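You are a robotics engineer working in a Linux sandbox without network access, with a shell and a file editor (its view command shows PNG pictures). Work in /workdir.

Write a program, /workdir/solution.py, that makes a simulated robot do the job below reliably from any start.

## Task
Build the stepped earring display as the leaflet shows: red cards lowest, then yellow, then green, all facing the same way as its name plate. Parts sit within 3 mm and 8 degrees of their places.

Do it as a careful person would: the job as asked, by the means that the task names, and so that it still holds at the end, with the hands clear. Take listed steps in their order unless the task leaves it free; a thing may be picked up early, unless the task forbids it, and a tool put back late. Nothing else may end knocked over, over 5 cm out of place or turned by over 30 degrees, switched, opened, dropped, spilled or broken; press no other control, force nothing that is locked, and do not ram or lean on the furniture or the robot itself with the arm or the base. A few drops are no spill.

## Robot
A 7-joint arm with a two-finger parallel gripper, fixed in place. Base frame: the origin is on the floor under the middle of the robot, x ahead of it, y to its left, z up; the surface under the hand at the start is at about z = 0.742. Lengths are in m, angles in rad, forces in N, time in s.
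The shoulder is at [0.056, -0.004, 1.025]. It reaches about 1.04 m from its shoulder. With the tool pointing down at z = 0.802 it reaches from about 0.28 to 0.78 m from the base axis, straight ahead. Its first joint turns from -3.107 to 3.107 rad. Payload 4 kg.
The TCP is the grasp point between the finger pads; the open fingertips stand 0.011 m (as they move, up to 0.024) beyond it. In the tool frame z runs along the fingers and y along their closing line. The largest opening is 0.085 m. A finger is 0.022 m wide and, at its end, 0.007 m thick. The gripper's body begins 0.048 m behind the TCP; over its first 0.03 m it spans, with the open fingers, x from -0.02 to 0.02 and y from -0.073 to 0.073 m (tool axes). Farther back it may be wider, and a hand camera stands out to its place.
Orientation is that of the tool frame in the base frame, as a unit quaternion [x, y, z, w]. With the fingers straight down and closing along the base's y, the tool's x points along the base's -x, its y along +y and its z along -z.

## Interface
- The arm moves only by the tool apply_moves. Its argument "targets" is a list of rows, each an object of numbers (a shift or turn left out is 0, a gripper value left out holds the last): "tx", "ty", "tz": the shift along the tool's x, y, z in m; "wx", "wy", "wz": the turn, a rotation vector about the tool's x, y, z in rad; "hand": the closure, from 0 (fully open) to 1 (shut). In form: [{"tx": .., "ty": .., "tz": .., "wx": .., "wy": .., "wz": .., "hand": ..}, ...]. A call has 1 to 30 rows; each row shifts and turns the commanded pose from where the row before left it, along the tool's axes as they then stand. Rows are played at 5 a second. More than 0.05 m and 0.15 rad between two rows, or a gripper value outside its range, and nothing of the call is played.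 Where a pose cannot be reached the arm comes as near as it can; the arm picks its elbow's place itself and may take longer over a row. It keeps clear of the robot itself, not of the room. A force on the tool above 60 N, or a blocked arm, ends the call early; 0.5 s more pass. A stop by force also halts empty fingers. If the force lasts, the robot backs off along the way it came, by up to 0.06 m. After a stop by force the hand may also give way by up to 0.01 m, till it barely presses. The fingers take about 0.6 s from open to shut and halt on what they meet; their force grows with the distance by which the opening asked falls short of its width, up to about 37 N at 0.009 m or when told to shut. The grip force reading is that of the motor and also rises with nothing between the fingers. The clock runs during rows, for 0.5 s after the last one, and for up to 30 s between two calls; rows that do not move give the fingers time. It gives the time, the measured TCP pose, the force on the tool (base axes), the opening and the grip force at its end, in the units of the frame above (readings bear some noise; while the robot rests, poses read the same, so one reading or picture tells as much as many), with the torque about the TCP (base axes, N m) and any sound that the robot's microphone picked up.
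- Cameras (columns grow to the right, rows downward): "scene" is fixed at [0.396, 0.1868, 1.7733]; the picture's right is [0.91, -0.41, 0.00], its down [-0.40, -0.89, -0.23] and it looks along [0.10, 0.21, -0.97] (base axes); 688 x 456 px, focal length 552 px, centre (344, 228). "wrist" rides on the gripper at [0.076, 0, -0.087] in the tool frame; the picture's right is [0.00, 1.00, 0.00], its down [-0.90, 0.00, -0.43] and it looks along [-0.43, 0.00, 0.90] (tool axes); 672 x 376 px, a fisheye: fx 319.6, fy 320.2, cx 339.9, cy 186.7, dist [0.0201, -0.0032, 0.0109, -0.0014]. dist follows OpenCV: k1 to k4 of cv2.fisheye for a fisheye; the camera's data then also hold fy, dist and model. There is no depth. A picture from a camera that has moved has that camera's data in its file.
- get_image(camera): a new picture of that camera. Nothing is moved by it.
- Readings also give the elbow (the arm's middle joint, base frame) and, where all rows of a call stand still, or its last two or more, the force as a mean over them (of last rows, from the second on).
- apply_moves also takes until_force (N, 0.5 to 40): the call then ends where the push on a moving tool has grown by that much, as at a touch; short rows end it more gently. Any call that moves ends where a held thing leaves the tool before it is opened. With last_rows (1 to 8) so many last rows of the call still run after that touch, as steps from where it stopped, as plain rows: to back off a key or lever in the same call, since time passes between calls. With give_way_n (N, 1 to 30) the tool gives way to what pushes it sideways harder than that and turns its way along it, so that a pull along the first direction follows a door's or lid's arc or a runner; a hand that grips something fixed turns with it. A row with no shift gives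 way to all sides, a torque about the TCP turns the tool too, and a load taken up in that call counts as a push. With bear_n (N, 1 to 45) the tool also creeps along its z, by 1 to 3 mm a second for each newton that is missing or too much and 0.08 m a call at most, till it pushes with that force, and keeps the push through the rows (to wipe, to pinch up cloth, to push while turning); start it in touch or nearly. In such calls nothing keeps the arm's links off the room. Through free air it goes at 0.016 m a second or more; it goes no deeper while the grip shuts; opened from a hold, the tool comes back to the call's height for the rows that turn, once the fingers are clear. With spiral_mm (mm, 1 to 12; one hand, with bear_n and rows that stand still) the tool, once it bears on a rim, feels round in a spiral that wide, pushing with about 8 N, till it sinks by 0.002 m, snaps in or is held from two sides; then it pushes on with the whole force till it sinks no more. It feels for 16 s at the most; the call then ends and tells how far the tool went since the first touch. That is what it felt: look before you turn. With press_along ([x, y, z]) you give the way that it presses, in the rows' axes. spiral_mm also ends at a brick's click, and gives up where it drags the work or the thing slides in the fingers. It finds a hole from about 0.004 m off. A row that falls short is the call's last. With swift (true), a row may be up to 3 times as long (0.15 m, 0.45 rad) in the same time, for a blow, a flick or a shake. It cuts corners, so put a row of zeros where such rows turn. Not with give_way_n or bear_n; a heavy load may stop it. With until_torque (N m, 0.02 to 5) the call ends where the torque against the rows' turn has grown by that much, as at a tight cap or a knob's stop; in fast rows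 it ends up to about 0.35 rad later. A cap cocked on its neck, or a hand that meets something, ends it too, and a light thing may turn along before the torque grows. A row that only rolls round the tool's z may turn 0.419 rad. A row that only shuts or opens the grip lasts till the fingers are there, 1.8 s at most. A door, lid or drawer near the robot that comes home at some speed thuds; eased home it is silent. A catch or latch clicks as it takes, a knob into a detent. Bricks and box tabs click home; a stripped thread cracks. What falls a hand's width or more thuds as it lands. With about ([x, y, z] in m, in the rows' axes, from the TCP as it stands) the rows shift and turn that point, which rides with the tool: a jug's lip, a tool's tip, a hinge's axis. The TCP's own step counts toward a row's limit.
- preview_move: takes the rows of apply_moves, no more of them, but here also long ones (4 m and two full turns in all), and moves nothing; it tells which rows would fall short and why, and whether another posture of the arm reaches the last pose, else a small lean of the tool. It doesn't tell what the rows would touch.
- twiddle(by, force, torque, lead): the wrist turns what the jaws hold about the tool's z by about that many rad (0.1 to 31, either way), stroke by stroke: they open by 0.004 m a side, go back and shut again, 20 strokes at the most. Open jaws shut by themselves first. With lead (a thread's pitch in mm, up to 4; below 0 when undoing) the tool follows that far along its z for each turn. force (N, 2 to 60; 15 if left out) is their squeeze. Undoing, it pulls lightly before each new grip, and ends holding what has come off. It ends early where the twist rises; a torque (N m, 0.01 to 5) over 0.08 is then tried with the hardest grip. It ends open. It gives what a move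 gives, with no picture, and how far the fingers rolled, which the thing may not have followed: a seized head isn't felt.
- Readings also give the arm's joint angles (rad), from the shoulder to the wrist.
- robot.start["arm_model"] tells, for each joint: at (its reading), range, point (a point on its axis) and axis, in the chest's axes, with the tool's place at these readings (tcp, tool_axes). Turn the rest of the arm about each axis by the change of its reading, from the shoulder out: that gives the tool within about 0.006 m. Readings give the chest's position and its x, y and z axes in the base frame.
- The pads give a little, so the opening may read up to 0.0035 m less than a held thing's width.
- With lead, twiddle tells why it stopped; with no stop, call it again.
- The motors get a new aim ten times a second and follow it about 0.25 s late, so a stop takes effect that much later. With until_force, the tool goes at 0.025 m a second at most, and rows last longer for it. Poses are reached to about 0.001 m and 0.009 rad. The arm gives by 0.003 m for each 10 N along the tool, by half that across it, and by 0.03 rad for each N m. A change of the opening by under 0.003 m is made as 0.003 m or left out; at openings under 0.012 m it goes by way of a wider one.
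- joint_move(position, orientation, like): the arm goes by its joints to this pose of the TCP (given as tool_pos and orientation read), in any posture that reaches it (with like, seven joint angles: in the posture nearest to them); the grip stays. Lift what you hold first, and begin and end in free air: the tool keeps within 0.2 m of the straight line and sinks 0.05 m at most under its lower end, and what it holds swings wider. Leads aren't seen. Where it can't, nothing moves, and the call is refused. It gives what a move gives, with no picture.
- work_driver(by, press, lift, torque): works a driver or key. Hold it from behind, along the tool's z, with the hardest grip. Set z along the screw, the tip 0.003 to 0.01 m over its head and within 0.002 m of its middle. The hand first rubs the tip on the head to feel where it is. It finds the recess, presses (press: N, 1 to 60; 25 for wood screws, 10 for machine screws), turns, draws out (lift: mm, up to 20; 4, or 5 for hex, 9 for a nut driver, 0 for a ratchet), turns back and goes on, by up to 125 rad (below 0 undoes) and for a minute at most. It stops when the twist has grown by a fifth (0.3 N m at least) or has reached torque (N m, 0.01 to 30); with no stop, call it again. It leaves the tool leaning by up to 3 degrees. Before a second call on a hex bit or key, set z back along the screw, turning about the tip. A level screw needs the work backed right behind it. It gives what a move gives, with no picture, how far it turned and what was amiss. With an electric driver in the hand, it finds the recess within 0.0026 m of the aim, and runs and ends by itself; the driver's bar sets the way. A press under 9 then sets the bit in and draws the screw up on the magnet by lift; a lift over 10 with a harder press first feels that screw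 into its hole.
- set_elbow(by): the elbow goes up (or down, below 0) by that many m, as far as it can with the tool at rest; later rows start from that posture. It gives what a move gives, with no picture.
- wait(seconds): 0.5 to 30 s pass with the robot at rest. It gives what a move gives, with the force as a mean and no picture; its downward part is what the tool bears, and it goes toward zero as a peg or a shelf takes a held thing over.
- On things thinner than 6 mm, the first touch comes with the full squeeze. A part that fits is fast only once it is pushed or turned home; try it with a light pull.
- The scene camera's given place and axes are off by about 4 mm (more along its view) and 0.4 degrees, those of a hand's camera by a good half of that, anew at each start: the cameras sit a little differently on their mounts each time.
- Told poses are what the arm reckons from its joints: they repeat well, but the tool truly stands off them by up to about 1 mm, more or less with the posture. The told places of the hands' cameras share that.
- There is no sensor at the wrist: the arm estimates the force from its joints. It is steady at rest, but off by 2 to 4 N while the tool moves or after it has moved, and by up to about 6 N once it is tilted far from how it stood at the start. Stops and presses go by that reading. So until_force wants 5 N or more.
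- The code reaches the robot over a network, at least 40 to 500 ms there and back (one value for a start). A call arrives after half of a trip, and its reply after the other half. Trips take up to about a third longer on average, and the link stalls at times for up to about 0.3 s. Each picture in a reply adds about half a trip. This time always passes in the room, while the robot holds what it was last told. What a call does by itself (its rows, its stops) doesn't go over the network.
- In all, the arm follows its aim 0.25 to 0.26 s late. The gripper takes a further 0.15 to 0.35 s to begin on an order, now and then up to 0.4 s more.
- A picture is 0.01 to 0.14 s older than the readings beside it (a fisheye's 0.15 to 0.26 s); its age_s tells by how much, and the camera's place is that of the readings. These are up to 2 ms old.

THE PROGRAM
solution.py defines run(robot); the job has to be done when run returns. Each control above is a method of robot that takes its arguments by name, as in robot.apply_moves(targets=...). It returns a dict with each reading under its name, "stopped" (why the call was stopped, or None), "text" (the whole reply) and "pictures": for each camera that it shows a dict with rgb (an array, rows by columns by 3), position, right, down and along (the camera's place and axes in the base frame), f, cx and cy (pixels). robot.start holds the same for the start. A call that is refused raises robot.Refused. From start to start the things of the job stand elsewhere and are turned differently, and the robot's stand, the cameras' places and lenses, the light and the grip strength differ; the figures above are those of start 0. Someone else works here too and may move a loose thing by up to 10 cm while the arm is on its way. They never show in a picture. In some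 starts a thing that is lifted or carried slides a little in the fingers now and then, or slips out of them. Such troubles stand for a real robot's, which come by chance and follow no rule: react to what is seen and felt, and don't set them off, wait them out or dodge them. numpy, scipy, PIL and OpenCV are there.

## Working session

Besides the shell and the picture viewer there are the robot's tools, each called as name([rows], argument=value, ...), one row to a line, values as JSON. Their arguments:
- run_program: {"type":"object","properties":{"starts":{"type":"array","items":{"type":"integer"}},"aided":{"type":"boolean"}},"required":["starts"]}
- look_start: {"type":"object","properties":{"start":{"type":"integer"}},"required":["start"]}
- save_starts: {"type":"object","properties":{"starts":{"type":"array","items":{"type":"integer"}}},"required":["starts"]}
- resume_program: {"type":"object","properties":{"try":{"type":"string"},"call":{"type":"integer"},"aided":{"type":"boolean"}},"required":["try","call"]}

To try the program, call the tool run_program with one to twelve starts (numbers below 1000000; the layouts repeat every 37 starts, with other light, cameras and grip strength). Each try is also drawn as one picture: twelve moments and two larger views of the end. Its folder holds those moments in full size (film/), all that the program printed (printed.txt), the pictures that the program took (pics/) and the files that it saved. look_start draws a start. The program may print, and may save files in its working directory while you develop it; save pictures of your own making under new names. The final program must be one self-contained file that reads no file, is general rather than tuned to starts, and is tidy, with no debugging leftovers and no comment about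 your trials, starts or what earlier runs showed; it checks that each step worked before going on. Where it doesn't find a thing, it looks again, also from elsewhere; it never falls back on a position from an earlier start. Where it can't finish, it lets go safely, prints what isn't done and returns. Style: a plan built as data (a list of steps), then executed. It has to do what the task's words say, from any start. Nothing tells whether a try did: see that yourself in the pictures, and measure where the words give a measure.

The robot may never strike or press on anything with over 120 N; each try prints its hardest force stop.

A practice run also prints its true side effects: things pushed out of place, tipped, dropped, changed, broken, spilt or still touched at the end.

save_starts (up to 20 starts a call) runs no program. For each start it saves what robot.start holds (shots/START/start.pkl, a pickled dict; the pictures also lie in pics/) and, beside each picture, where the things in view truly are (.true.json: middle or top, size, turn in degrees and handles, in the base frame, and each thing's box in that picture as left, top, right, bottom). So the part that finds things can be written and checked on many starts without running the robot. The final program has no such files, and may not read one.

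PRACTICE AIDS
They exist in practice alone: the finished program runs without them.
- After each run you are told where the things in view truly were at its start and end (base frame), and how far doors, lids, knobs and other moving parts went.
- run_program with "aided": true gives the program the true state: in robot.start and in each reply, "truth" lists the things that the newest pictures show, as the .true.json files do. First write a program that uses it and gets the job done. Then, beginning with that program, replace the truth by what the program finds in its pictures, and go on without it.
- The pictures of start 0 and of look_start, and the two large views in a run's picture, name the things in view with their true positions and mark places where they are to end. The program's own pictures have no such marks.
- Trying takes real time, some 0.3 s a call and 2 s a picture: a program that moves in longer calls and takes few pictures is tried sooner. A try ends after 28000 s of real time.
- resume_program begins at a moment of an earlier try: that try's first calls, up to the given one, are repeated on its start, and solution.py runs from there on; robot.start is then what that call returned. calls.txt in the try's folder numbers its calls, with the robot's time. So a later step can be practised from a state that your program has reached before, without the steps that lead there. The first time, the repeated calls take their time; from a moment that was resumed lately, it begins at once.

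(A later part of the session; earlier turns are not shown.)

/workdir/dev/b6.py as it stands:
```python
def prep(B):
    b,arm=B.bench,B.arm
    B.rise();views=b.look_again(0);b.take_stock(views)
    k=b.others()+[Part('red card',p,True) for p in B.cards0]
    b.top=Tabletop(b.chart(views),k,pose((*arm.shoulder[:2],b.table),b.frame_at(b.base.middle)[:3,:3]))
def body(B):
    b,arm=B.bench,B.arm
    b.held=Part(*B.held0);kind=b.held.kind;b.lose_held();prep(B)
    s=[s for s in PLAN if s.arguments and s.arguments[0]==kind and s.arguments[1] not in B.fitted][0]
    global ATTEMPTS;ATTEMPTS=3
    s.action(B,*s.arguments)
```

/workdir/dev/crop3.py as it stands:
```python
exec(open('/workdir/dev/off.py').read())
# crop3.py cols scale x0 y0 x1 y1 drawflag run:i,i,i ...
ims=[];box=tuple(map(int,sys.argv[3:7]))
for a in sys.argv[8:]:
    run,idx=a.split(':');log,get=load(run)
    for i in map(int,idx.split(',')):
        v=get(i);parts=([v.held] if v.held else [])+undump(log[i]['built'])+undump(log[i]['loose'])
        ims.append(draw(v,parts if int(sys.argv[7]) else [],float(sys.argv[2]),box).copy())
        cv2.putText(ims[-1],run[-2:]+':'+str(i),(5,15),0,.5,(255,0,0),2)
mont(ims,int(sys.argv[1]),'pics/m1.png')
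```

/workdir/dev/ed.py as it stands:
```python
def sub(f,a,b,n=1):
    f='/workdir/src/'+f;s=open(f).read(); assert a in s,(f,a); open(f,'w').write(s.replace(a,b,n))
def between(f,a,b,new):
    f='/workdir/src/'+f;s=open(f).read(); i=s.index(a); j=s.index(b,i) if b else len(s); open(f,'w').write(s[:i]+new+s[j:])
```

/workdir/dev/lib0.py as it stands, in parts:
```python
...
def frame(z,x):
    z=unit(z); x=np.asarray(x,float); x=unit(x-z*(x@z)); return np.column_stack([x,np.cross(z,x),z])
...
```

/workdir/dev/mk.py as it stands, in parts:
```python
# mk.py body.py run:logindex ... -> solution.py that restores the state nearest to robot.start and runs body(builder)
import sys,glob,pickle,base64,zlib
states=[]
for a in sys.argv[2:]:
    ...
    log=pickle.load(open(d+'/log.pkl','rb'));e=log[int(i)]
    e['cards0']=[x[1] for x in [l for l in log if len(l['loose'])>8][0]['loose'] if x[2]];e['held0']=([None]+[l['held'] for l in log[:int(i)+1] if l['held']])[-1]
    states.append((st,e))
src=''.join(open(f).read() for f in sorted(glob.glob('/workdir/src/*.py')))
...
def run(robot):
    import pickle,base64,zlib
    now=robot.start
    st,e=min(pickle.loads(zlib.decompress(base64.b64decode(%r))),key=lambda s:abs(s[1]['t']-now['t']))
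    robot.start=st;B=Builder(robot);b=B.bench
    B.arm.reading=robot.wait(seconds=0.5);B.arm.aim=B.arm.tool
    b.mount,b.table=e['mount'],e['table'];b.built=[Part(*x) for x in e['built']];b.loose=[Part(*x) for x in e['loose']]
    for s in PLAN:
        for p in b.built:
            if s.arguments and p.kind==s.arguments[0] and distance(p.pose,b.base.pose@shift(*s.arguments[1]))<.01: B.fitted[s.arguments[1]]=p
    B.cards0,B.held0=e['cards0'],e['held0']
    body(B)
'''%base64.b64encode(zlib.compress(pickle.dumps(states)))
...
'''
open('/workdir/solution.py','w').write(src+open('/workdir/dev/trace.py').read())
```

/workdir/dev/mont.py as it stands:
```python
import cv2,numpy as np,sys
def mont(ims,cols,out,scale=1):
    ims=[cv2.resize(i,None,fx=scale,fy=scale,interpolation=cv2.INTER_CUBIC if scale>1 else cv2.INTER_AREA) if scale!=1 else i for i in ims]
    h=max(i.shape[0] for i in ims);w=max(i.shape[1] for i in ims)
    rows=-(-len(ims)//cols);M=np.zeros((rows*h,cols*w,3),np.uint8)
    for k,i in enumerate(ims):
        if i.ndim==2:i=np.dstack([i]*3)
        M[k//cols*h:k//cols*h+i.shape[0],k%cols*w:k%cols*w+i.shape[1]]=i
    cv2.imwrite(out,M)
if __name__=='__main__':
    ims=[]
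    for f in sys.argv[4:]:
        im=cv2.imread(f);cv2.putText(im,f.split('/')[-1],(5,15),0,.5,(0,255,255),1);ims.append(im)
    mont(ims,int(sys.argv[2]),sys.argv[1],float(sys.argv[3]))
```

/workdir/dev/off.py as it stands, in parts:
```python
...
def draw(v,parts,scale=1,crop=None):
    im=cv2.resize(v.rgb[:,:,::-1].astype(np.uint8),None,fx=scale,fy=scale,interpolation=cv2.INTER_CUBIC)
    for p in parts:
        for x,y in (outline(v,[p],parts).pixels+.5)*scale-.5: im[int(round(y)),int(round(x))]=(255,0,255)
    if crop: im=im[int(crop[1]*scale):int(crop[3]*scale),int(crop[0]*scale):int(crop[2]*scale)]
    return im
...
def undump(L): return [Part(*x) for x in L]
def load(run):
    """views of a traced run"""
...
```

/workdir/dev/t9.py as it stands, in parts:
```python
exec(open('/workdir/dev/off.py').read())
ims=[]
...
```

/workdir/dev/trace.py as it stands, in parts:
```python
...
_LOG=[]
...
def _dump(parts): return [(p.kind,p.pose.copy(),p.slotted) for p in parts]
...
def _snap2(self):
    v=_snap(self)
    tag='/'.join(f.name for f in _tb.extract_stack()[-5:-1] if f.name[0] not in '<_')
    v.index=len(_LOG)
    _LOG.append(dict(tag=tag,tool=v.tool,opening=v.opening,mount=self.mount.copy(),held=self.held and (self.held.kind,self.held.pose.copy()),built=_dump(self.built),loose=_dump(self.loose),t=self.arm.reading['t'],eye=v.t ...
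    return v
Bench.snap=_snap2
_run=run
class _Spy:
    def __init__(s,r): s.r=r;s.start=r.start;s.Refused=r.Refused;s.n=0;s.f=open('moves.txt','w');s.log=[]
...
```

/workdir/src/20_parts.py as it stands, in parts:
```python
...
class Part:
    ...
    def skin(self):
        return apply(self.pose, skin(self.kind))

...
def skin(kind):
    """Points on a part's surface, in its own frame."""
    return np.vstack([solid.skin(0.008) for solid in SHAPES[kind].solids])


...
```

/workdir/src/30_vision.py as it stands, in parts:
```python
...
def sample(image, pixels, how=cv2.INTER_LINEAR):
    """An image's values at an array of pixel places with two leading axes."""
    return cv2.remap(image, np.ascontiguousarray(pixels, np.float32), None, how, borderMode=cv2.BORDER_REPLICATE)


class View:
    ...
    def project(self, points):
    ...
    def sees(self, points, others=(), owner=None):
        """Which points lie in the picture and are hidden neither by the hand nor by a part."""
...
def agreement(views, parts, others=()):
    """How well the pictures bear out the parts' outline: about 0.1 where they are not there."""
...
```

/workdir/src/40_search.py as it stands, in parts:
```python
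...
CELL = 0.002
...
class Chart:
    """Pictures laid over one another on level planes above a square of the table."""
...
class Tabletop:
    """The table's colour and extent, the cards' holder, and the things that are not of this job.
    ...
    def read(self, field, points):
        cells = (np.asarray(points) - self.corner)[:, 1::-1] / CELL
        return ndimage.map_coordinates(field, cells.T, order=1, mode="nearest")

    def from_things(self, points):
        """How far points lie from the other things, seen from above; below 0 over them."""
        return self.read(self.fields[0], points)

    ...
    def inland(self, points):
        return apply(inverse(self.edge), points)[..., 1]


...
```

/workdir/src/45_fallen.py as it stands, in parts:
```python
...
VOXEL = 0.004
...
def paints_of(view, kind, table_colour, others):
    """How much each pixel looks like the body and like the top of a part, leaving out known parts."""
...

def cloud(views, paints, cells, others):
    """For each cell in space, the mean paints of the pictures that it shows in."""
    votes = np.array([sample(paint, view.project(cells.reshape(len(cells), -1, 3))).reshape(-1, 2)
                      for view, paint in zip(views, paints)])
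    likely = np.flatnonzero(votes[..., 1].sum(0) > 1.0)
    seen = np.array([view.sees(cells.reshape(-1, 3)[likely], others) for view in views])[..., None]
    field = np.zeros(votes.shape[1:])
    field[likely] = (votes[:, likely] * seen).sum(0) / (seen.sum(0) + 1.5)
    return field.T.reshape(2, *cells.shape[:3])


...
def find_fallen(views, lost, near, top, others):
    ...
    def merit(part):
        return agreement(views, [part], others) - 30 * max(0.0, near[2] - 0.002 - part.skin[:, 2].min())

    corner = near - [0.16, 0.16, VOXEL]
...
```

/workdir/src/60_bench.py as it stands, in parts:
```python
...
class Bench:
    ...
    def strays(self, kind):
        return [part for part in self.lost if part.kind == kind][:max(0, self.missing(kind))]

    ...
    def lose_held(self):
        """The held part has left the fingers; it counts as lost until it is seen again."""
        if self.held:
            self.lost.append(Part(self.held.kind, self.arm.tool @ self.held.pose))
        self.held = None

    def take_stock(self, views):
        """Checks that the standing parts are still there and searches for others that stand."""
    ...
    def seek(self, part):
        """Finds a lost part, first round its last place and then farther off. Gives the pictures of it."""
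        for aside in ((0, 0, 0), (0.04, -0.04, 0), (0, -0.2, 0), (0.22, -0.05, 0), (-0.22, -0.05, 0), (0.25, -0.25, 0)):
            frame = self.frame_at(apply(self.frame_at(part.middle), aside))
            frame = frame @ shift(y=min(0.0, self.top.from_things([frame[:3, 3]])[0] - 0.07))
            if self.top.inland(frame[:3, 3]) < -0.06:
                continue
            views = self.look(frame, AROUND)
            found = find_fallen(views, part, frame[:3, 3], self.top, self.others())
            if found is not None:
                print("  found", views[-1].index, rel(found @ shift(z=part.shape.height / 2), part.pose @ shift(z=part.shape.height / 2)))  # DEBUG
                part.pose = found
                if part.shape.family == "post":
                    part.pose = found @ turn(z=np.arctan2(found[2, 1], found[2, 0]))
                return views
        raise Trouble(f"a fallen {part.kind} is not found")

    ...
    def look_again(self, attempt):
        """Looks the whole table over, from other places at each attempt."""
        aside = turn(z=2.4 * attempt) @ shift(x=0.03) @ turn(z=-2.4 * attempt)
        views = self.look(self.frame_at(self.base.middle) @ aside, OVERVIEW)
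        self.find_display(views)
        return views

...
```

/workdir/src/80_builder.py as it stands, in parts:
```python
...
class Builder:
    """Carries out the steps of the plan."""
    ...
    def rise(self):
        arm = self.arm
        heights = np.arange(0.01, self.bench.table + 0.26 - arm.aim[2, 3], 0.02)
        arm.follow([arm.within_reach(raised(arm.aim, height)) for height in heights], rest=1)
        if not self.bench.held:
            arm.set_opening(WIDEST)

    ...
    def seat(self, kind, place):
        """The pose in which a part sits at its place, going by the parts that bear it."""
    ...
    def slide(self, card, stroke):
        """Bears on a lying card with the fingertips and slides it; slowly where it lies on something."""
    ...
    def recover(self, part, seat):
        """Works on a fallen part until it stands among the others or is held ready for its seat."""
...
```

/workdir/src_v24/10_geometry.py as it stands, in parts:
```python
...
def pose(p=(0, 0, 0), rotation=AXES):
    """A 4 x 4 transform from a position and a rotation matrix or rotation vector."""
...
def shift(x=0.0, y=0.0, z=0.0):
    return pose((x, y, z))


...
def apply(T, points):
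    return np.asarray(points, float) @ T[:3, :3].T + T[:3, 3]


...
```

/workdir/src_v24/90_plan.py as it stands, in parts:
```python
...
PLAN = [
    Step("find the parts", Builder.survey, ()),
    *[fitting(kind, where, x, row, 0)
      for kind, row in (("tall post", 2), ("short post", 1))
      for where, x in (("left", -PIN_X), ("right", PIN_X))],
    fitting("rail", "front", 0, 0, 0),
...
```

View /workdir/pics/m1.png

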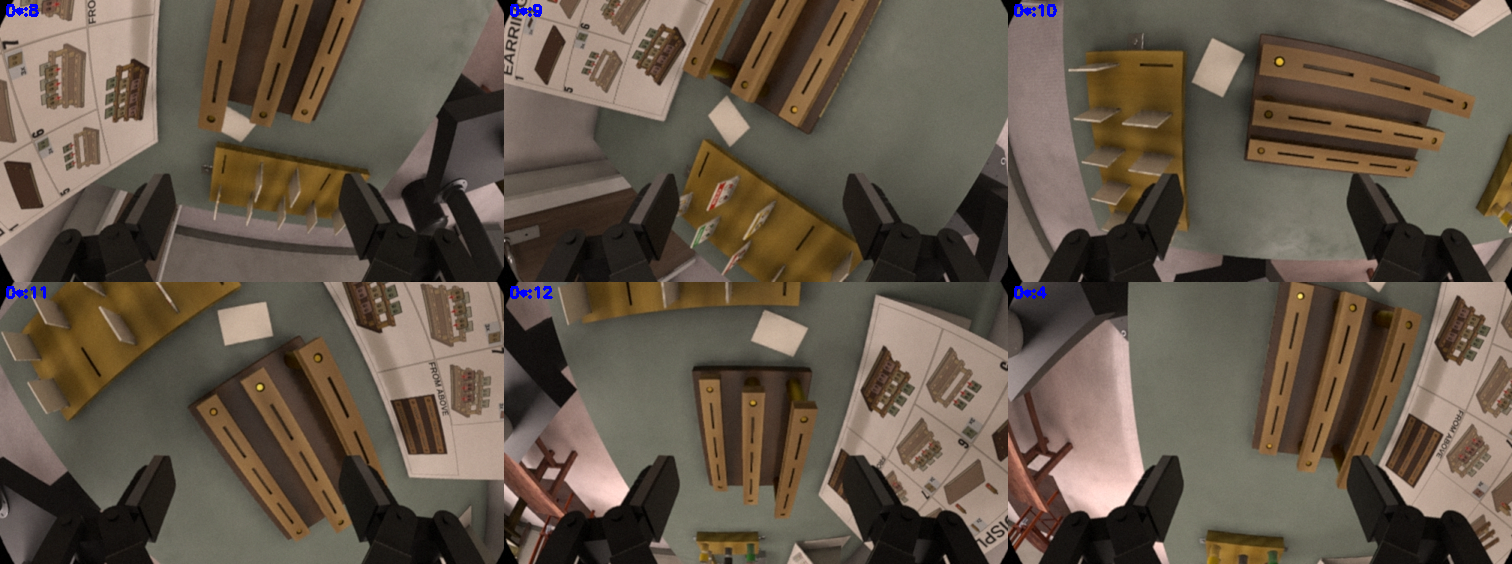

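```bash
cd /workdir && python - <<'E'
s=open('/workdir/dev/trace.py').read()
s=s.replace("table=self.table))","table=self.table,lost=_dump(self.lost)))\n    if self.top and not hasattr(self,'_saved'): self._saved=1;_pickle.dump({k:(np.float32(x) if k in('grid','fields') else x) for k,x in self.top.__dict__.items()},open('top.pkl','wb'))")
s=s.replace("_run=run\n","""_ff=find_fallen
def find_fallen(views,lost,near,top,others):
    _LOG[-1]['seek']=([v.index for v in views],lost.kind,lost.pose.copy(),near.copy());out=_ff(views,lost,near,top,others);_LOG[-1]['found']=out
    return out
_run=run
""")
open('/workdir/dev/trace.py','w').write(s)
open('/workdir/dev/off.py','a').write('''
def topof(run):
    top=Tabletop.__new__(Tabletop);top.__dict__.update(pickle.load(open(glob.glob(f'/workdir/runs/{run}')[-1]+'/top.pkl','rb')));return top
def benchof(run,i):
    log,get=load(run);e=log[i]
    class R: start=pickle.load(open('/workdir/shots/0/start.pkl','rb'))
    B=Builder(R);b=B.bench;b.mount,b.table,b.built,b.loose,b.top=e['mount'],e['table'],undump(e['built']),undump(e['loose']),topof(run)
    b.lost=undump(e['lost']);b.held=e['held'] and Part(*e['held'])
    return B,e,get
''')
E
cat > /tmp/v.py <<'E'
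exec(open('/workdir/dev/off.py').read())
log,get=load('030*');e=log[12];V=[get(i) for i in range(8,13)];parts=undump(e['built'])+undump(e['loose'])
b=parts[0].middle;sh=np.array([0.056,-0.004]);F=pose((*b[:2],e['table']),(0,0,np.arctan2(*(b[:2]-sh)[::-1])-np.pi/2))
top=Tabletop(Chart([get(i) for i in range(8)],apply(F,(0,-.08,0)),.5),parts,pose((*sh,e['table']),F[:3,:3]))
st=pickle.load(open(glob.glob('runs/030*')[0]+'/start.pkl','rb'));near=np.array([*st['tool_pos'][:2],e['table']]);print(near,top.from_things([near]),top.colour)
P=[paints_of(v,'green card',top.colour,parts) for v in V]
corner=near-[.16,.16,VOXEL];cells = corner + VOXEL * np.stack(np.indices((80, 80, 42)), -1)
f=cloud(V,P,cells,parts)
ims=[cv2.resize((p[...,0]*255).astype(np.uint8),None,fx=.5,fy=.5) for p in P]+[cv2.resize((f[0].max(2)*255).astype(np.uint8),None,fx=2,fy=2)]
mont(ims,3,'pics/m1.png')
print(V[2].rgb[90,280],V[4].rgb[70,365],V[1].rgb[160,300])
E
python /tmp/v.py
```

```text
[0.32 0.59 0.74] [0.03] [98.89 98.25 85.29]
[189. 167. 148.] [203. 180. 158.] [197. 173. 153.]
```

View /workdir/pics/m1.png

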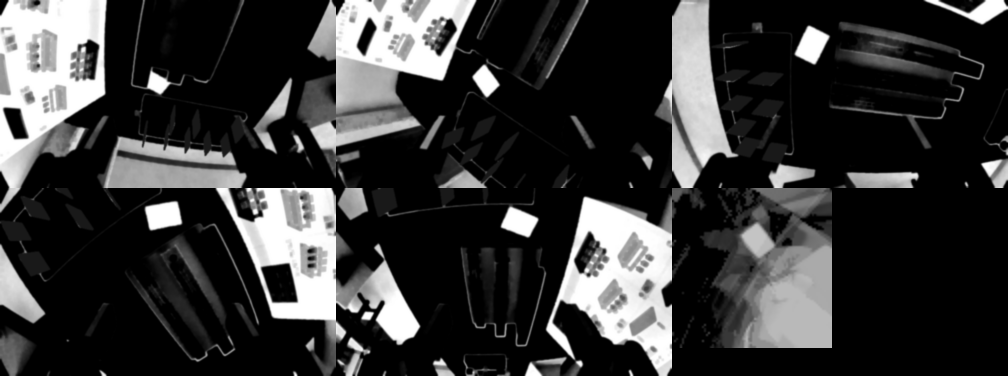

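```bash
cd /workdir && cat > /tmp/e.py <<'E'
exec(open('/workdir/dev/ed.py').read())
f='45_fallen.py'
between(f,'def cloud(','    field = np.zeros','''def cloud(views, paints, cells, top, others):
    """For each cell in space, the mean paints of the pictures that show it against the table."""
    def shows(view, points):
        behind = view.eye + (points - view.eye) * ((view.eye - top.corner)[2] / (view.eye - points)[:, 2:])
        return view.sees(points, others) & (top.read(backdrop, behind) > 0.5)

    backdrop = 1.0 * ndimage.binary_dilation(ndimage.binary_opening(top.top & ~top.things, iterations=10), iterations=3)
    votes = np.array([sample(paint, view.project(cells.reshape(len(cells), -1, 3))).reshape(-1, 2)
                      for view, paint in zip(views, paints)])
    likely = np.flatnonzero(votes[..., 1].sum(0) > 1.0)
    seen = np.array([shows(view, cells.reshape(-1, 3)[likely]) for view in views])[..., None]
''')
sub(f,'''cells, others)
    ground = cells[:, :, 0].reshape(-1, 3)
    fields *= ((top.from_things(ground) > -0.005) & (top.inland(ground) > -0.035)).reshape(80, 80, 1)
''','''cells, top, others)
''')
sub(f,'''        return agreement(views, [part], others) - 30 * max(0.0, near[2] - 0.002 - part.skin[:, 2].min())
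''','''        sunk = max(0.0, near[2] - 0.002 - part.skin[:, 2].min(), -0.01 - top.from_things([part.middle])[0])
        return agreement(views, [part], others) - 30 * sunk
''')
sub('60_bench.py','''            frame = frame @ shift(y=min(0.0, self.top.from_things([frame[:3, 3]])[0] - 0.07))
''','''            frame = frame @ shift(y=np.clip(self.top.from_things([frame[:3, 3]])[0] - 0.07, -0.15, 0))
''')
E
python /tmp/e.py; python dev/mk.py dev/b6.py '018*t50:63' '018*t85:91' && python -c "import solution"; cat > dev/last.sh <<'E'
#!/bin/bash
# last.sh [n]: filtered output of the last n runs
for d in $(ls -d /workdir/runs/* | tail -${1:-1}); do echo "== $(basename $d)"; grep -v -E "^  (display|part|stock)|^CHECK" $d/out.txt | tr -s ' ' | cut -c1-130 | head -${2:-90}; done
E
chmod +x dev/last.sh
```

```text
(no output)
```

resume_program(try="018_start50", call=178)

```text
start 50: the program ran to its end; ended at 553 s after 82 calls; force stops 0; side effects: none; picture: runs/031_start50/film.png
truly, at the start (base frame, m): display base middle [0.394, 0.483, 0.758], turned -32.0 degrees; short post middle [0.526, 0.322, 0.765], turned 149.0 degrees; short post middle [0.581, 0.288, 0.765], turned 117.0 degrees; tall post middle [0.529, 0.128, 0.78], turned -2.0 degrees; tall post middle [0.604, 0.482, 0.78], turned -79.0 degrees; card rail middle [0.199, 0.313, 0.751], turned -27.0 degrees; card rail middle [0.234, 0.365, 0.751], turned -28.0 degrees; card rail middle [0.311, 0.376, 0.751], turned -30.0 degrees; red earring card middle [0.076, 0.574, 0.778], turned -30.0 degrees; red earring card middle [0.082, 0.432, 0.778], turned -30.0 degrees; red earring card middle [0.172, 0.588, 0.778], turned -30.0 degrees; yellow earring card middle [0.016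, 0.471, 0.778], turned -30.0 degrees; yellow earring card middle [0.142, 0.536, 0.778], turned -30.0 degrees; yellow earring card middle [0.137, 0.678, 0.778], turned -30.0 degrees; green earring card middle [0.046, 0.522, 0.778], turned -30.0 degrees; green earring card middle [0.107, 0.626, 0.778], turned -30.0 degrees
truly, at the end (base frame, m): display base middle [0.394, 0.483, 0.758], turned -32.0 degrees; short post middle [0.305, 0.539, 0.781], turned -122.0 degrees; short post middle [0.483, 0.428, 0.781], turned 40.0 degrees; tall post middle [0.334, 0.585, 0.796], turned -34.0 degrees; tall post middle [0.512, 0.475, 0.796], turned -25.0 degrees; card rail middle [0.423, 0.531, 0.827], turned 148.0 degrees; card rail middle [0.394, 0.484, 0.797], turned -32.0 degrees; card rail middle [0.365, 0.437, 0.767], turned 148.0 degrees; red earring card middle [0.076, 0.574, 0.778], turned -30.0 degrees; red earring card middle [0.082, 0.432, 0.778], turned -30.0 degrees; red earring card middle [0.172, 0.588, 0.778], turned -30.0 degrees; yellow earring card middle [0.016, 0.471, 0.778], turned -30.0 degrees; yellow earring card middle [0.142, 0.536, 0.778], turned -30.0 degrees; yellow earring card middle [0.137, 0.678, 0.778], turned -30.0 degrees; green earring card middle [0.046, 0.522, 0.778], turned -30.0 degrees; green earring card middle [0.37, 0.563, 0.854], turned -32.0 degrees
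cpu 48 pics 33
```

```bash
cd /workdir && dev/last.sh
```

```text
== 031_start50
green card [-0.06 0.06 0.08] 391.6
RESCUE green card 411.1
 fallen 0.39 z26 [-0.95 0.32 0.07]| 0.38 z24 [-0.94 0.32 0.06]| 0.35 z22 [-0.95 0.3 -0.02]|
 fallen 0.63 z19 [-0.91 -0.42 -0.02]| 0.61 z18 [ 0.9 -0.43 -0.02]| 0.55 z17 [ 0.92 -0.4 -0.01]|
 found 17 [ 123.3 92.8 -122.9 -2006.9 -449.2 1963.6]
 direct 27.8 side 19.5
 route 4 of 88 cost 2.16 [ -6. -24. 0.]
TROUBLE the fingers cannot get at the fallen green card
 PLACED 25 [ 0.7 -2.4 -0.1 127.9 0.2 -1.9] 0.10 0.06
 take cost 0.0 pitch -0 lean 0.7 0.0
 shut 2.3 [1.6, -0.3, 1.7]
 down [-0.2 -0.3 0.3 -1.4 -2.3 2.2] [1.7, -0.3, 2.3] [0.33, 0.45, 0.05]
 PLACED 32 [-0.2 0.7 0.1 -4.2 0.3 -2.2] 0.84 0.80
```

```bash
cd /workdir && cat > dev/t12.py <<'E'
# t12.py [-r] run ... : draws (and with -r recomputes) every find_fallen call
exec(open('/workdir/dev/off.py').read())
ims=[];redo='-r' in sys.argv
for a in [a for a in sys.argv[1:] if a[0]!='-']:
    r,*only=a.split(':');log,get=load(r);top=topof(r)
    for i,e in enumerate(log):
        if 'seek' in e and (not only or str(i) in only[0].split(',')):
            idx,kind,last,near=e['seek'];V=[get(k) for k in idx];others=undump(e['built'])+undump(e['loose'])
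            if redo: print(r,i,end='')
            T=find_fallen(V,Part(kind,last),near,top,others) if redo else e['found']
            P=Part(kind,T if T is not None else pose(near));h=60 if T is not None else 150
            for v in (V if '-a' in sys.argv else [V[1],V[3]]):
                c=np.clip(v.project(P.middle),(h,h),(672-h,376-h));s=110/h;im=draw(v,[P]*(T is not None),s,(*(c-h),*(c+h)))[:218,:218].copy()
                cv2.putText(im,f'{r[:3]}:{i}',(3,12),0,.45,(255,0,0),1);ims.append(im)
mont(ims,5 if '-a' in sys.argv else 6,'pics/m1.png')
E
python dev/t12.py -a '031*'
```

```text
(no output)
```

View /workdir/pics/m1.png

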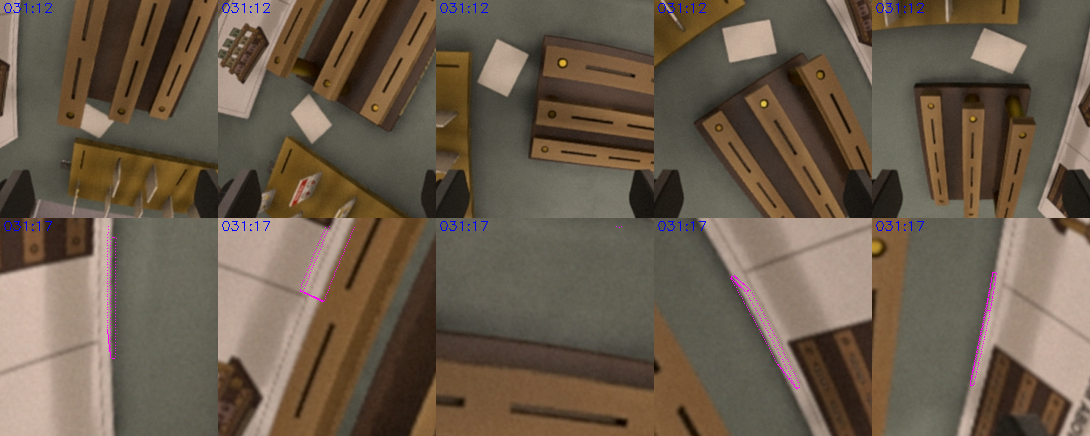

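```bash
cd /workdir && cat > /tmp/e.py <<'E'
exec(open('/workdir/dev/ed.py').read())
f='45_fallen.py'
sub(f,'''(top.read(backdrop, behind) > 0.5)

    backdrop = 1.0 * ndimage.binary_dilation(ndimage.binary_opening(top.top & ~top.things, iterations=10), iterations=3)
''','''(top.read(1.0 * top.top, behind) > 0.5) & (top.from_things(behind) > 0.006)

''')
sub(f,'-0.01 - top.from_things([part.middle])[0]','0.008 - top.from_things([part.middle])[0]')
s=open('/workdir/dev/mk.py').read()
s=s.replace("import sys,glob,pickle,base64,zlib\n","exec(open('/workdir/dev/off.py').read())\nimport base64,zlib\n")
s=s.replace("    states.append((st,e))","""    if os.path.exists(d+'/top.pkl'): top=topof(r)
    else:
        r0=sorted(glob.glob('/workdir/runs/01[678]_'+d.split('_')[-1]))[-1].split('/')[-1];lg,get=load(r0);e0=lg[[k for k,l in enumerate(lg) if l['loose']][0]+2]
        parts=undump(e0['built'])+undump(e0['loose']);b=parts[0].middle;sh=np.array([0.056,-0.004]);F=pose((*b[:2],e0['table']),(0,0,np.arctan2(*(b[:2]-sh)[::-1])-np.pi/2))
        top=Tabletop(Chart([get(k,e0['mount']) for k in range(11)],apply(F,(0,-.08,0)),.5),parts,pose((*sh,e0['table']),F[:3,:3]))
    e['top']={k:x for k,x in top.__dict__.items() if k not in('grid','fields')}
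    st0=sorted(glob.glob('/workdir/runs/0*_'+d.split('_')[-1]+'/start.pkl'))
    for f in st0:
        if st['t']>1:
            st=pickle.load(open(f,'rb'));st.pop('text',None)
            for p in st['pictures'].values(): p['rgb']=p['rgb'][:2,:2]
    states.append((st,e))""")
s=s.replace("e['cards0']=[x[1] for x in [l for l in log if len(l['loose'])>8][0]['loose'] if x[2]];","")
s=s.replace("    B.cards0,B.held0=e['cards0'],e['held0']\n","""    B.held0=e['held0'];b.top=Tabletop.__new__(Tabletop);b.top.__dict__.update(e['top']);b.top.grid=Chart([],b.top.corner+[.5,.5,0],.5).grid
    b.top.fields=[CELL*(ndimage.distance_transform_edt(~m)-ndimage.distance_transform_edt(m)) for m in (b.top.things,b.top.holder)]
    b.lost=[Part(*x) for x in e.get('lost',[])]
""")
open('/workdir/dev/mk.py','w').write(s)
E
python /tmp/e.py; cat > dev/b6.py <<'E'
def body(B):
    b,arm=B.bench,B.arm
    if not b.lost: b.held=Part(*B.held0);b.lose_held()
    kind=b.lost[-1].kind;B.rise();b.take_stock(b.look_again(0))
    s=[s for s in PLAN if s.arguments and s.arguments[0]==kind and s.arguments[1] not in B.fitted][0]
    try: B.recover(b.strays(kind)[-1],B.seat(*s.arguments))
    except Trouble as t: print('TROUBLE',t);return
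    s.action(B,*s.arguments)
E
python dev/mk.py dev/b6.py '018*t50:63' '018*t85:91' && python -c "import solution"
```

```text
(no output)
```

resume_program(try="018_start50", call=178)

```text
start 50: the program ran to its end; ended at 756 s after 151 calls; force stops 0; side effects: none; picture: runs/032_start50/film.png
truly, at the start (base frame, m): display base middle [0.394, 0.483, 0.758], turned -32.0 degrees; short post middle [0.526, 0.322, 0.765], turned 149.0 degrees; short post middle [0.581, 0.288, 0.765], turned 117.0 degrees; tall post middle [0.529, 0.128, 0.78], turned -2.0 degrees; tall post middle [0.604, 0.482, 0.78], turned -79.0 degrees; card rail middle [0.199, 0.313, 0.751], turned -27.0 degrees; card rail middle [0.234, 0.365, 0.751], turned -28.0 degrees; card rail middle [0.311, 0.376, 0.751], turned -30.0 degrees; red earring card middle [0.076, 0.574, 0.778], turned -30.0 degrees; red earring card middle [0.082, 0.432, 0.778], turned -30.0 degrees; red earring card middle [0.172, 0.588, 0.778], turned -30.0 degrees; yellow earring card middle [0.016, 0.471, 0.778], turned -30.0 degrees; yellow earring card middle [0.142, 0.536, 0.778], turned -30.0 degrees; yellow earring card middle [0.137, 0.678, 0.778], turned -30.0 degrees; green earring card middle [0.046, 0.522, 0.778], turned -30.0 degrees; green earring card middle [0.107, 0.626, 0.778], turned -30.0 degrees
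truly, at the end (base frame, m): display base middle [0.394, 0.483, 0.758], turned -32.0 degrees; short post middle [0.305, 0.539, 0.781], turned -122.0 degrees; short post middle [0.483, 0.428, 0.781], turned 40.0 degrees; tall post middle [0.334, 0.585, 0.796], turned -34.0 degrees; tall post middle [0.512, 0.475, 0.796], turned -25.0 degrees; card rail middle [0.423, 0.531, 0.827], turned 148.0 degrees; card rail middle [0.394, 0.484, 0.797], turned -32.0 degrees; card rail middle [0.365, 0.437, 0.767], turned 148.0 degrees; red earring card middle [0.076, 0.574, 0.778], turned -30.0 degrees; red earring card middle [0.082, 0.432, 0.778], turned -30.0 degrees; red earring card middle [0.172, 0.588, 0.778], turned -30.0 degrees; yellow earring card middle [0.016, 0.471, 0.778], turned -30.0 degrees; yellow earring card middle [0.142, 0.536, 0.778], turned -30.0 degrees; yellow earring card middle [0.137, 0.678, 0.778], turned -30.0 degrees; green earring card middle [0.046, 0.522, 0.778], turned -30.0 degrees; green earring card middle [0.107, 0.626, 0.778], turned -30.0 degrees
cpu 70 pics 49
```

```bash
cd /workdir && dev/last.sh
```

```text
== 032_start50
RESCUE green card 409.0
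 fallen 0.90 z3 [-0.01 1. 0. ]| 0.90 z3 [-0.01 1. 0. ]| 0.90 z3 [-0.01 1. 0. ]|
 found 12 [ -21.6 61.6 -139. 1566.9 35.3 27.7]
 direct 138.1 side inf
 route 5 of 91 cost 0.87 [-30. 0. 0.]
 press 3.2 [0. 0. 0. 0.79 3.07]
 touched -1.0
 dragged [ 1.4 0.1 -0.3] [3.2, 1.9, 5.9] None
RESCUE green card 461.1
 fallen 0.91 z3 [-0. 1. -0.]| 0.91 z3 [-0. 1. -0.]| 0.91 z3 [-0. 1. -0.]|
 found 17 [ 1.7 0. -1.3 6.3 -2.5 4. ]
 direct 139.6 side inf
 route 13 of 87 cost 0.81 [-54. -72. 0.]
 press 2.0 [0. 0. 0. 1.57 1.79]
 touched -0.9
 dragged [ 0.2 0.7 -0.3] [0.9, 1.5, 5.3] None
RESCUE green card 507.2
 fallen 0.91 z2 [-0. 1. -0.]| 0.91 z2 [-0. 1. -0.]| 0.91 z2 [-0. 1. -0.]|
 found 22 [ 0.8 -0.4 -6. 0.4 -3.1 -2.4]
 direct 139.9 side inf
 route 20 of 75 cost 0.70 [ -54. -120. 0.]
 press 0.2 [0. 0. 0. 4.71 0. ]
 touched -1.0
 dragged [ 0.6 2.5 -0.2] [0.4, 0.8, 6.3] None
RESCUE green card 547.9
 fallen 0.92 z2 [-0. 1. -0.01]| 0.92 z2 [-0. 1. -0.01]| 0.92 z2 [-0. 1. -0.01]|
 found 27 [-0.9 -0.1 -8.5 0.2 5.4 -1.2]
 direct 136.1 side inf
 route 5 of 56 cost 0.48 [ 0. -30. 0.]
 press 0.1 [0. 0. 0. 3.93 0. ]
 touched -0.7
 dragged [ 0. 1.1 -0.2] [1.8, 2.5, 6.0] None
RESCUE green card 590.8
 fallen 0.92 z2 [-0. 1. -0.01]| 0.92 z2 [-0. 1. -0.01]| 0.92 z2 [-0. 1. -0.01]|
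 found 32 [ 0.1 0.4 -0.7 2.9 1. 0.4]
 direct 124.7 side inf
 route 51 of 51 cost 0.43 [ 306. -300. 0.]
 press 0.3 [0. 0. 0. 3.14 0.29]
 touched -1.0
 dragged [-0.4 -1.7 -0.3] [0.0, 0.9, 4.7] None
RESCUE green card 645.8
 fallen 0.92 z2 [ 0. 1. -0.01]| 0.92 z2 [ 0. 1. -0.01]| 0.92 z2 [ 0. 1. -0.01]|
 found 37 [-23.5 -0.3 -4.7 -0.6 27.2 4.6]
 direct 40.7 side inf
 edge 4 [0. 0.1 0. 0. 0. 0.6] 0.8798704278494103
 at edge -30.4 [-27.1 -46.6 -41.4]
 press 0.5 [ 0. 0. -0.01 3.14 0.21]
 touched -0.5
 dragged [ 0.2 -0.4 -0.4] [0.1, 2.6, 6.5] None
RESCUE green card 688.6
 fallen 0.86 z2 [-0.02 1. -0.01]| 0.86 z2 [-0.02 1. -0.01]| 0.13 z132 [-0.41 0.61 0.67]|
 found 42 [ 0.9 0. 0.2 6.6 -0.4 -18.4]
 direct 0.0 side inf
 edge 3 [ 0. -0.1 -0. -0. -0. 1.9] 0.8587807227736118
 at edge 23.5 [-0. 0. 2.]
 grasp 0.0
 below 43 0.631961597794933
 shut 2.3 [4.1, -0.2, -1.1]
green card [-0.06 0.06 0.08] 734.7
 down [-0.4 0.4 0.8 -5. 2.9 -1.9] [1.8, 0.1, 1.8] [0.11, 0.52, 0.0]
 PLACED 48 [-0.4 1.3 -0.1 -4.4 -0.2 -5.6] 0.84 0.78
```

resume_program(try="018_start85", call=269)

```text
start 85: the program ran to its end; ended at 1062 s after 185 calls; force stops 0; side effects: none; picture: runs/033_start85/film.png
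truly, at the start (base frame, m): display base middle [0.581, 0.45, 0.758], turned 136.0 degrees; short post middle [0.607, 0.21, 0.765], turned 118.0 degrees; short post middle [0.69, 0.319, 0.765], turned 97.0 degrees; tall post middle [0.657, 0.134, 0.78], turned -132.0 degrees; tall post middle [0.502, 0.233, 0.78], turned -108.0 degrees; card rail middle [0.35, 0.359, 0.751], turned -53.0 degrees; card rail middle [0.405, 0.378, 0.751], turned -49.0 degrees; card rail middle [0.433, 0.429, 0.751], turned -47.0 degrees; red earring card middle [0.299, 0.647, 0.778], turned -49.0 degrees; red earring card middle [0.258, 0.511, 0.778], turned -49.0 degrees; red earring card middle [0.394, 0.628, 0.778], turned -49.0 degrees; yellow earring card middle [0.208, 0.569, 0.778], turned -49.0 degrees; yellow earring card middle [0.349, 0.589, 0.778], turned -49.0 degrees; yellow earring card middle [0.391, 0.725, 0.778], turned -49.0 degrees; green earring card middle [0.254, 0.608, 0.778], turned -49.0 degrees; green earring card middle [0.345, 0.686, 0.778], turned -49.0 degrees
truly, at the end (base frame, m): display base middle [0.553, 0.422, 0.758], turned 136.0 degrees; short post middle [0.478, 0.495, 0.781], turned -61.0 degrees; short post middle [0.629, 0.35, 0.781], turned -112.0 degrees; tall post middle [0.44, 0.455, 0.796], turned -101.0 degrees; tall post middle [0.591, 0.31, 0.796], turned 14.0 degrees; card rail middle [0.516, 0.383, 0.827], turned -44.0 degrees; card rail middle [0.553, 0.423, 0.797], turned -44.0 degrees; card rail middle [0.591, 0.462, 0.767], turned 136.0 degrees; red earring card middle [0.299, 0.647, 0.778], turned -49.0 degrees; red earring card middle [0.258, 0.511, 0.778], turned -49.0 degrees; red earring card middle [0.394,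 0.628, 0.778], turned -49.0 degrees; yellow earring card middle [0.448, 0.521, 0.752], turned 135.0 degrees; yellow earring card middle [0.349, 0.589, 0.778], turned -49.0 degrees; yellow earring card middle [0.391, 0.725, 0.778], turned -49.0 degrees; green earring card middle [0.563, 0.338, 0.858], turned 136.0 degrees; green earring card middle [0.471, 0.426, 0.854], turned 137.0 degrees
cpu 99 pics 58
```

```bash
cd /workdir && cat > dev/last.sh <<'E'
#!/bin/bash
# last.sh [n]: filtered output of the last n runs
for d in $(ls -d /workdir/runs/* | tail -${1:-1}); do echo; echo "== $(basename $d)"; grep -v -E "^  (display|part|stock|dragged)|^CHECK" $d/out.txt | sed -E 's/^(  fallen[^|]*)\|.*/\1/; s/^(  down [^]]*\]).*/\1/; s/^(  found [0-9]+).*/\1/; s/^RESCUE ([a-z]+ [a-z]+) [0-9.]+$/R/; s/^(  slide.*held [0-9]+) \[.*\]/\1/' | tr -s ' ' | cut -c1-130 | awk '/^ /{printf "%s;",$0;next}{printf "\n%s",$0}' | head -${2:-60}; done
E
dev/last.sh; n=$(grep below runs/033*/out.txt | awk '{print $2}' | paste -sd,); python dev/crop3.py 3 0.75 0 0 672 376 0 '032*:41,43,44' ${n:+"033*:$n"}
```

```text
== 033_start85

R fallen 0.85 z65 [ 0.01 -1. 0. ]; found 12; direct 23.4 side inf; route 6 of 98 cost 8.25 [-24. 30. 261.8]; press 1.5 [0. 0. 0. 3.93 1.31]; touched -1.0;
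R fallen 0.85 z64 [ 0.01 -1. -0. ]; found 17; direct 27.2 side inf; route 12 of 92 cost 1.21 [-72. 54. 0.]; press 1.8 [ 0. 0. -0.01 3.93 1.32]; touched -0.9;
R fallen 0.88 z13 [-0.35 -0.93 -0.09]; found 22; direct 165.8 side inf; route 7 of 87 cost 0.90 [-36. 12. 0.]; press 1.1 [0. 0.01 0. 4.71 0.65]; touched 3.9;
R fallen 0.90 z12 [-0.36 -0.93 -0.08]; found 27; direct 162.2 side inf; route 6 of 86 cost 0.89 [-30. 12. 0.]; press 0.9 [0. 0.01 0. 4.71 0.45]; touched 4.0;
R fallen 0.90 z12 [-0.35 -0.93 -0.06]; found 32; direct 159.9 side inf; route 7 of 86 cost 0.87 [-36. 6. 0.]; press 0.8 [0. 0.01 0. 4.71 0.36]; touched 4.1;
R fallen 0.89 z12 [-0.35 -0.93 -0.05]; found 37; direct 156.3 side inf; route 6 of 85 cost 0.86 [-36. 6. 0.]; press 1.0 [0. 0.01 0. 4.71 0.53]; touched 3.6;
R fallen 0.90 z11 [-0.35 -0.94 -0.04]; found 42; direct 134.4 side inf; route 7 of 85 cost 0.85 [-42. 0. 0.]; press 1.0 [0. 0.01 0. 4.71 0.49]; touched 3.7;
R fallen 0.90 z11 [-0.35 -0.94 -0.03]; found 47; direct 110.0 side inf; route 5 of 83 cost 0.70 [-30. 0. 0.]; press 1.0 [0. 0. 0. 1.57 0.83]; touched 3.9;
R fallen 0.89 z11 [-0.38 -0.92 -0.01]; found 52; direct 103.7 side inf; route 5 of 83 cost 0.70 [-30. 0. 0.]; press 1.0 [0. 0. 0. 4.71 0.83]; touched 3.4;
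R fallen 0.89 z10 [-0.38 -0.93 -0. ]; found 57; direct 97.6 side inf; route 5 of 83 cost 0.70 [-30. 0. 0.]; press 1.1 [0. 0. 0. 4.71 0.93]; touched 3.8;
TROUBLE the fallen yellow card cannot be picked up
```

View /workdir/pics/m1.png

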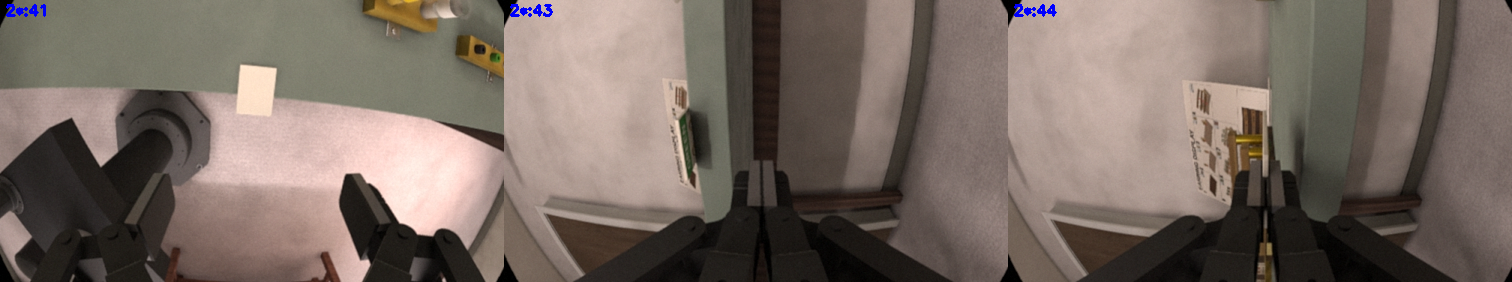

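```bash
cd /workdir && grep -E "dragged|found" runs/033*/out.txt | tr -s ' ' | head -12; python dev/crop3.py 3 0.75 0 0 672 376 0 '033*:10,20,25,40,55,56'
```

```text
 found 12 [ 12. 19.9 -117.4 -1526.7 -414.4 408.6]
 dragged [ 0.3 0.2 -0.2] [2.0, -1.5, 5.6] None
 found 17 [-2.1 0. -1.2 -4.9 8.2 2. ]
 dragged [ -1. -0.1 -27.6] [0.1, -1.2, 2.4] None
 found 22 [-32.3 51.2 -12. -67.9 137.3 374.8]
 dragged [ 2.3 -0.7 -14.3] [4.2, -2.4, 5.1] None
 found 27 [-26.4 12.9 -22. 3.6 -40. 1.9]
 dragged [ -0.7 0.1 -14. ] [3.5, -3.4, 6.5] None
 found 32 [-23.4 11.1 -17.4 -1.8 -38.3 -8.7]
 dragged [ 0.9 -0.2 -13.6] [0.6, -2.6, 5.5] None
 found 37 [-23.3 10.7 -24.6 -3.6 -41.2 -3.2]
 dragged [ 0.6 -0.5 -12.8] [3.5, -1.8, 4.8] None
```

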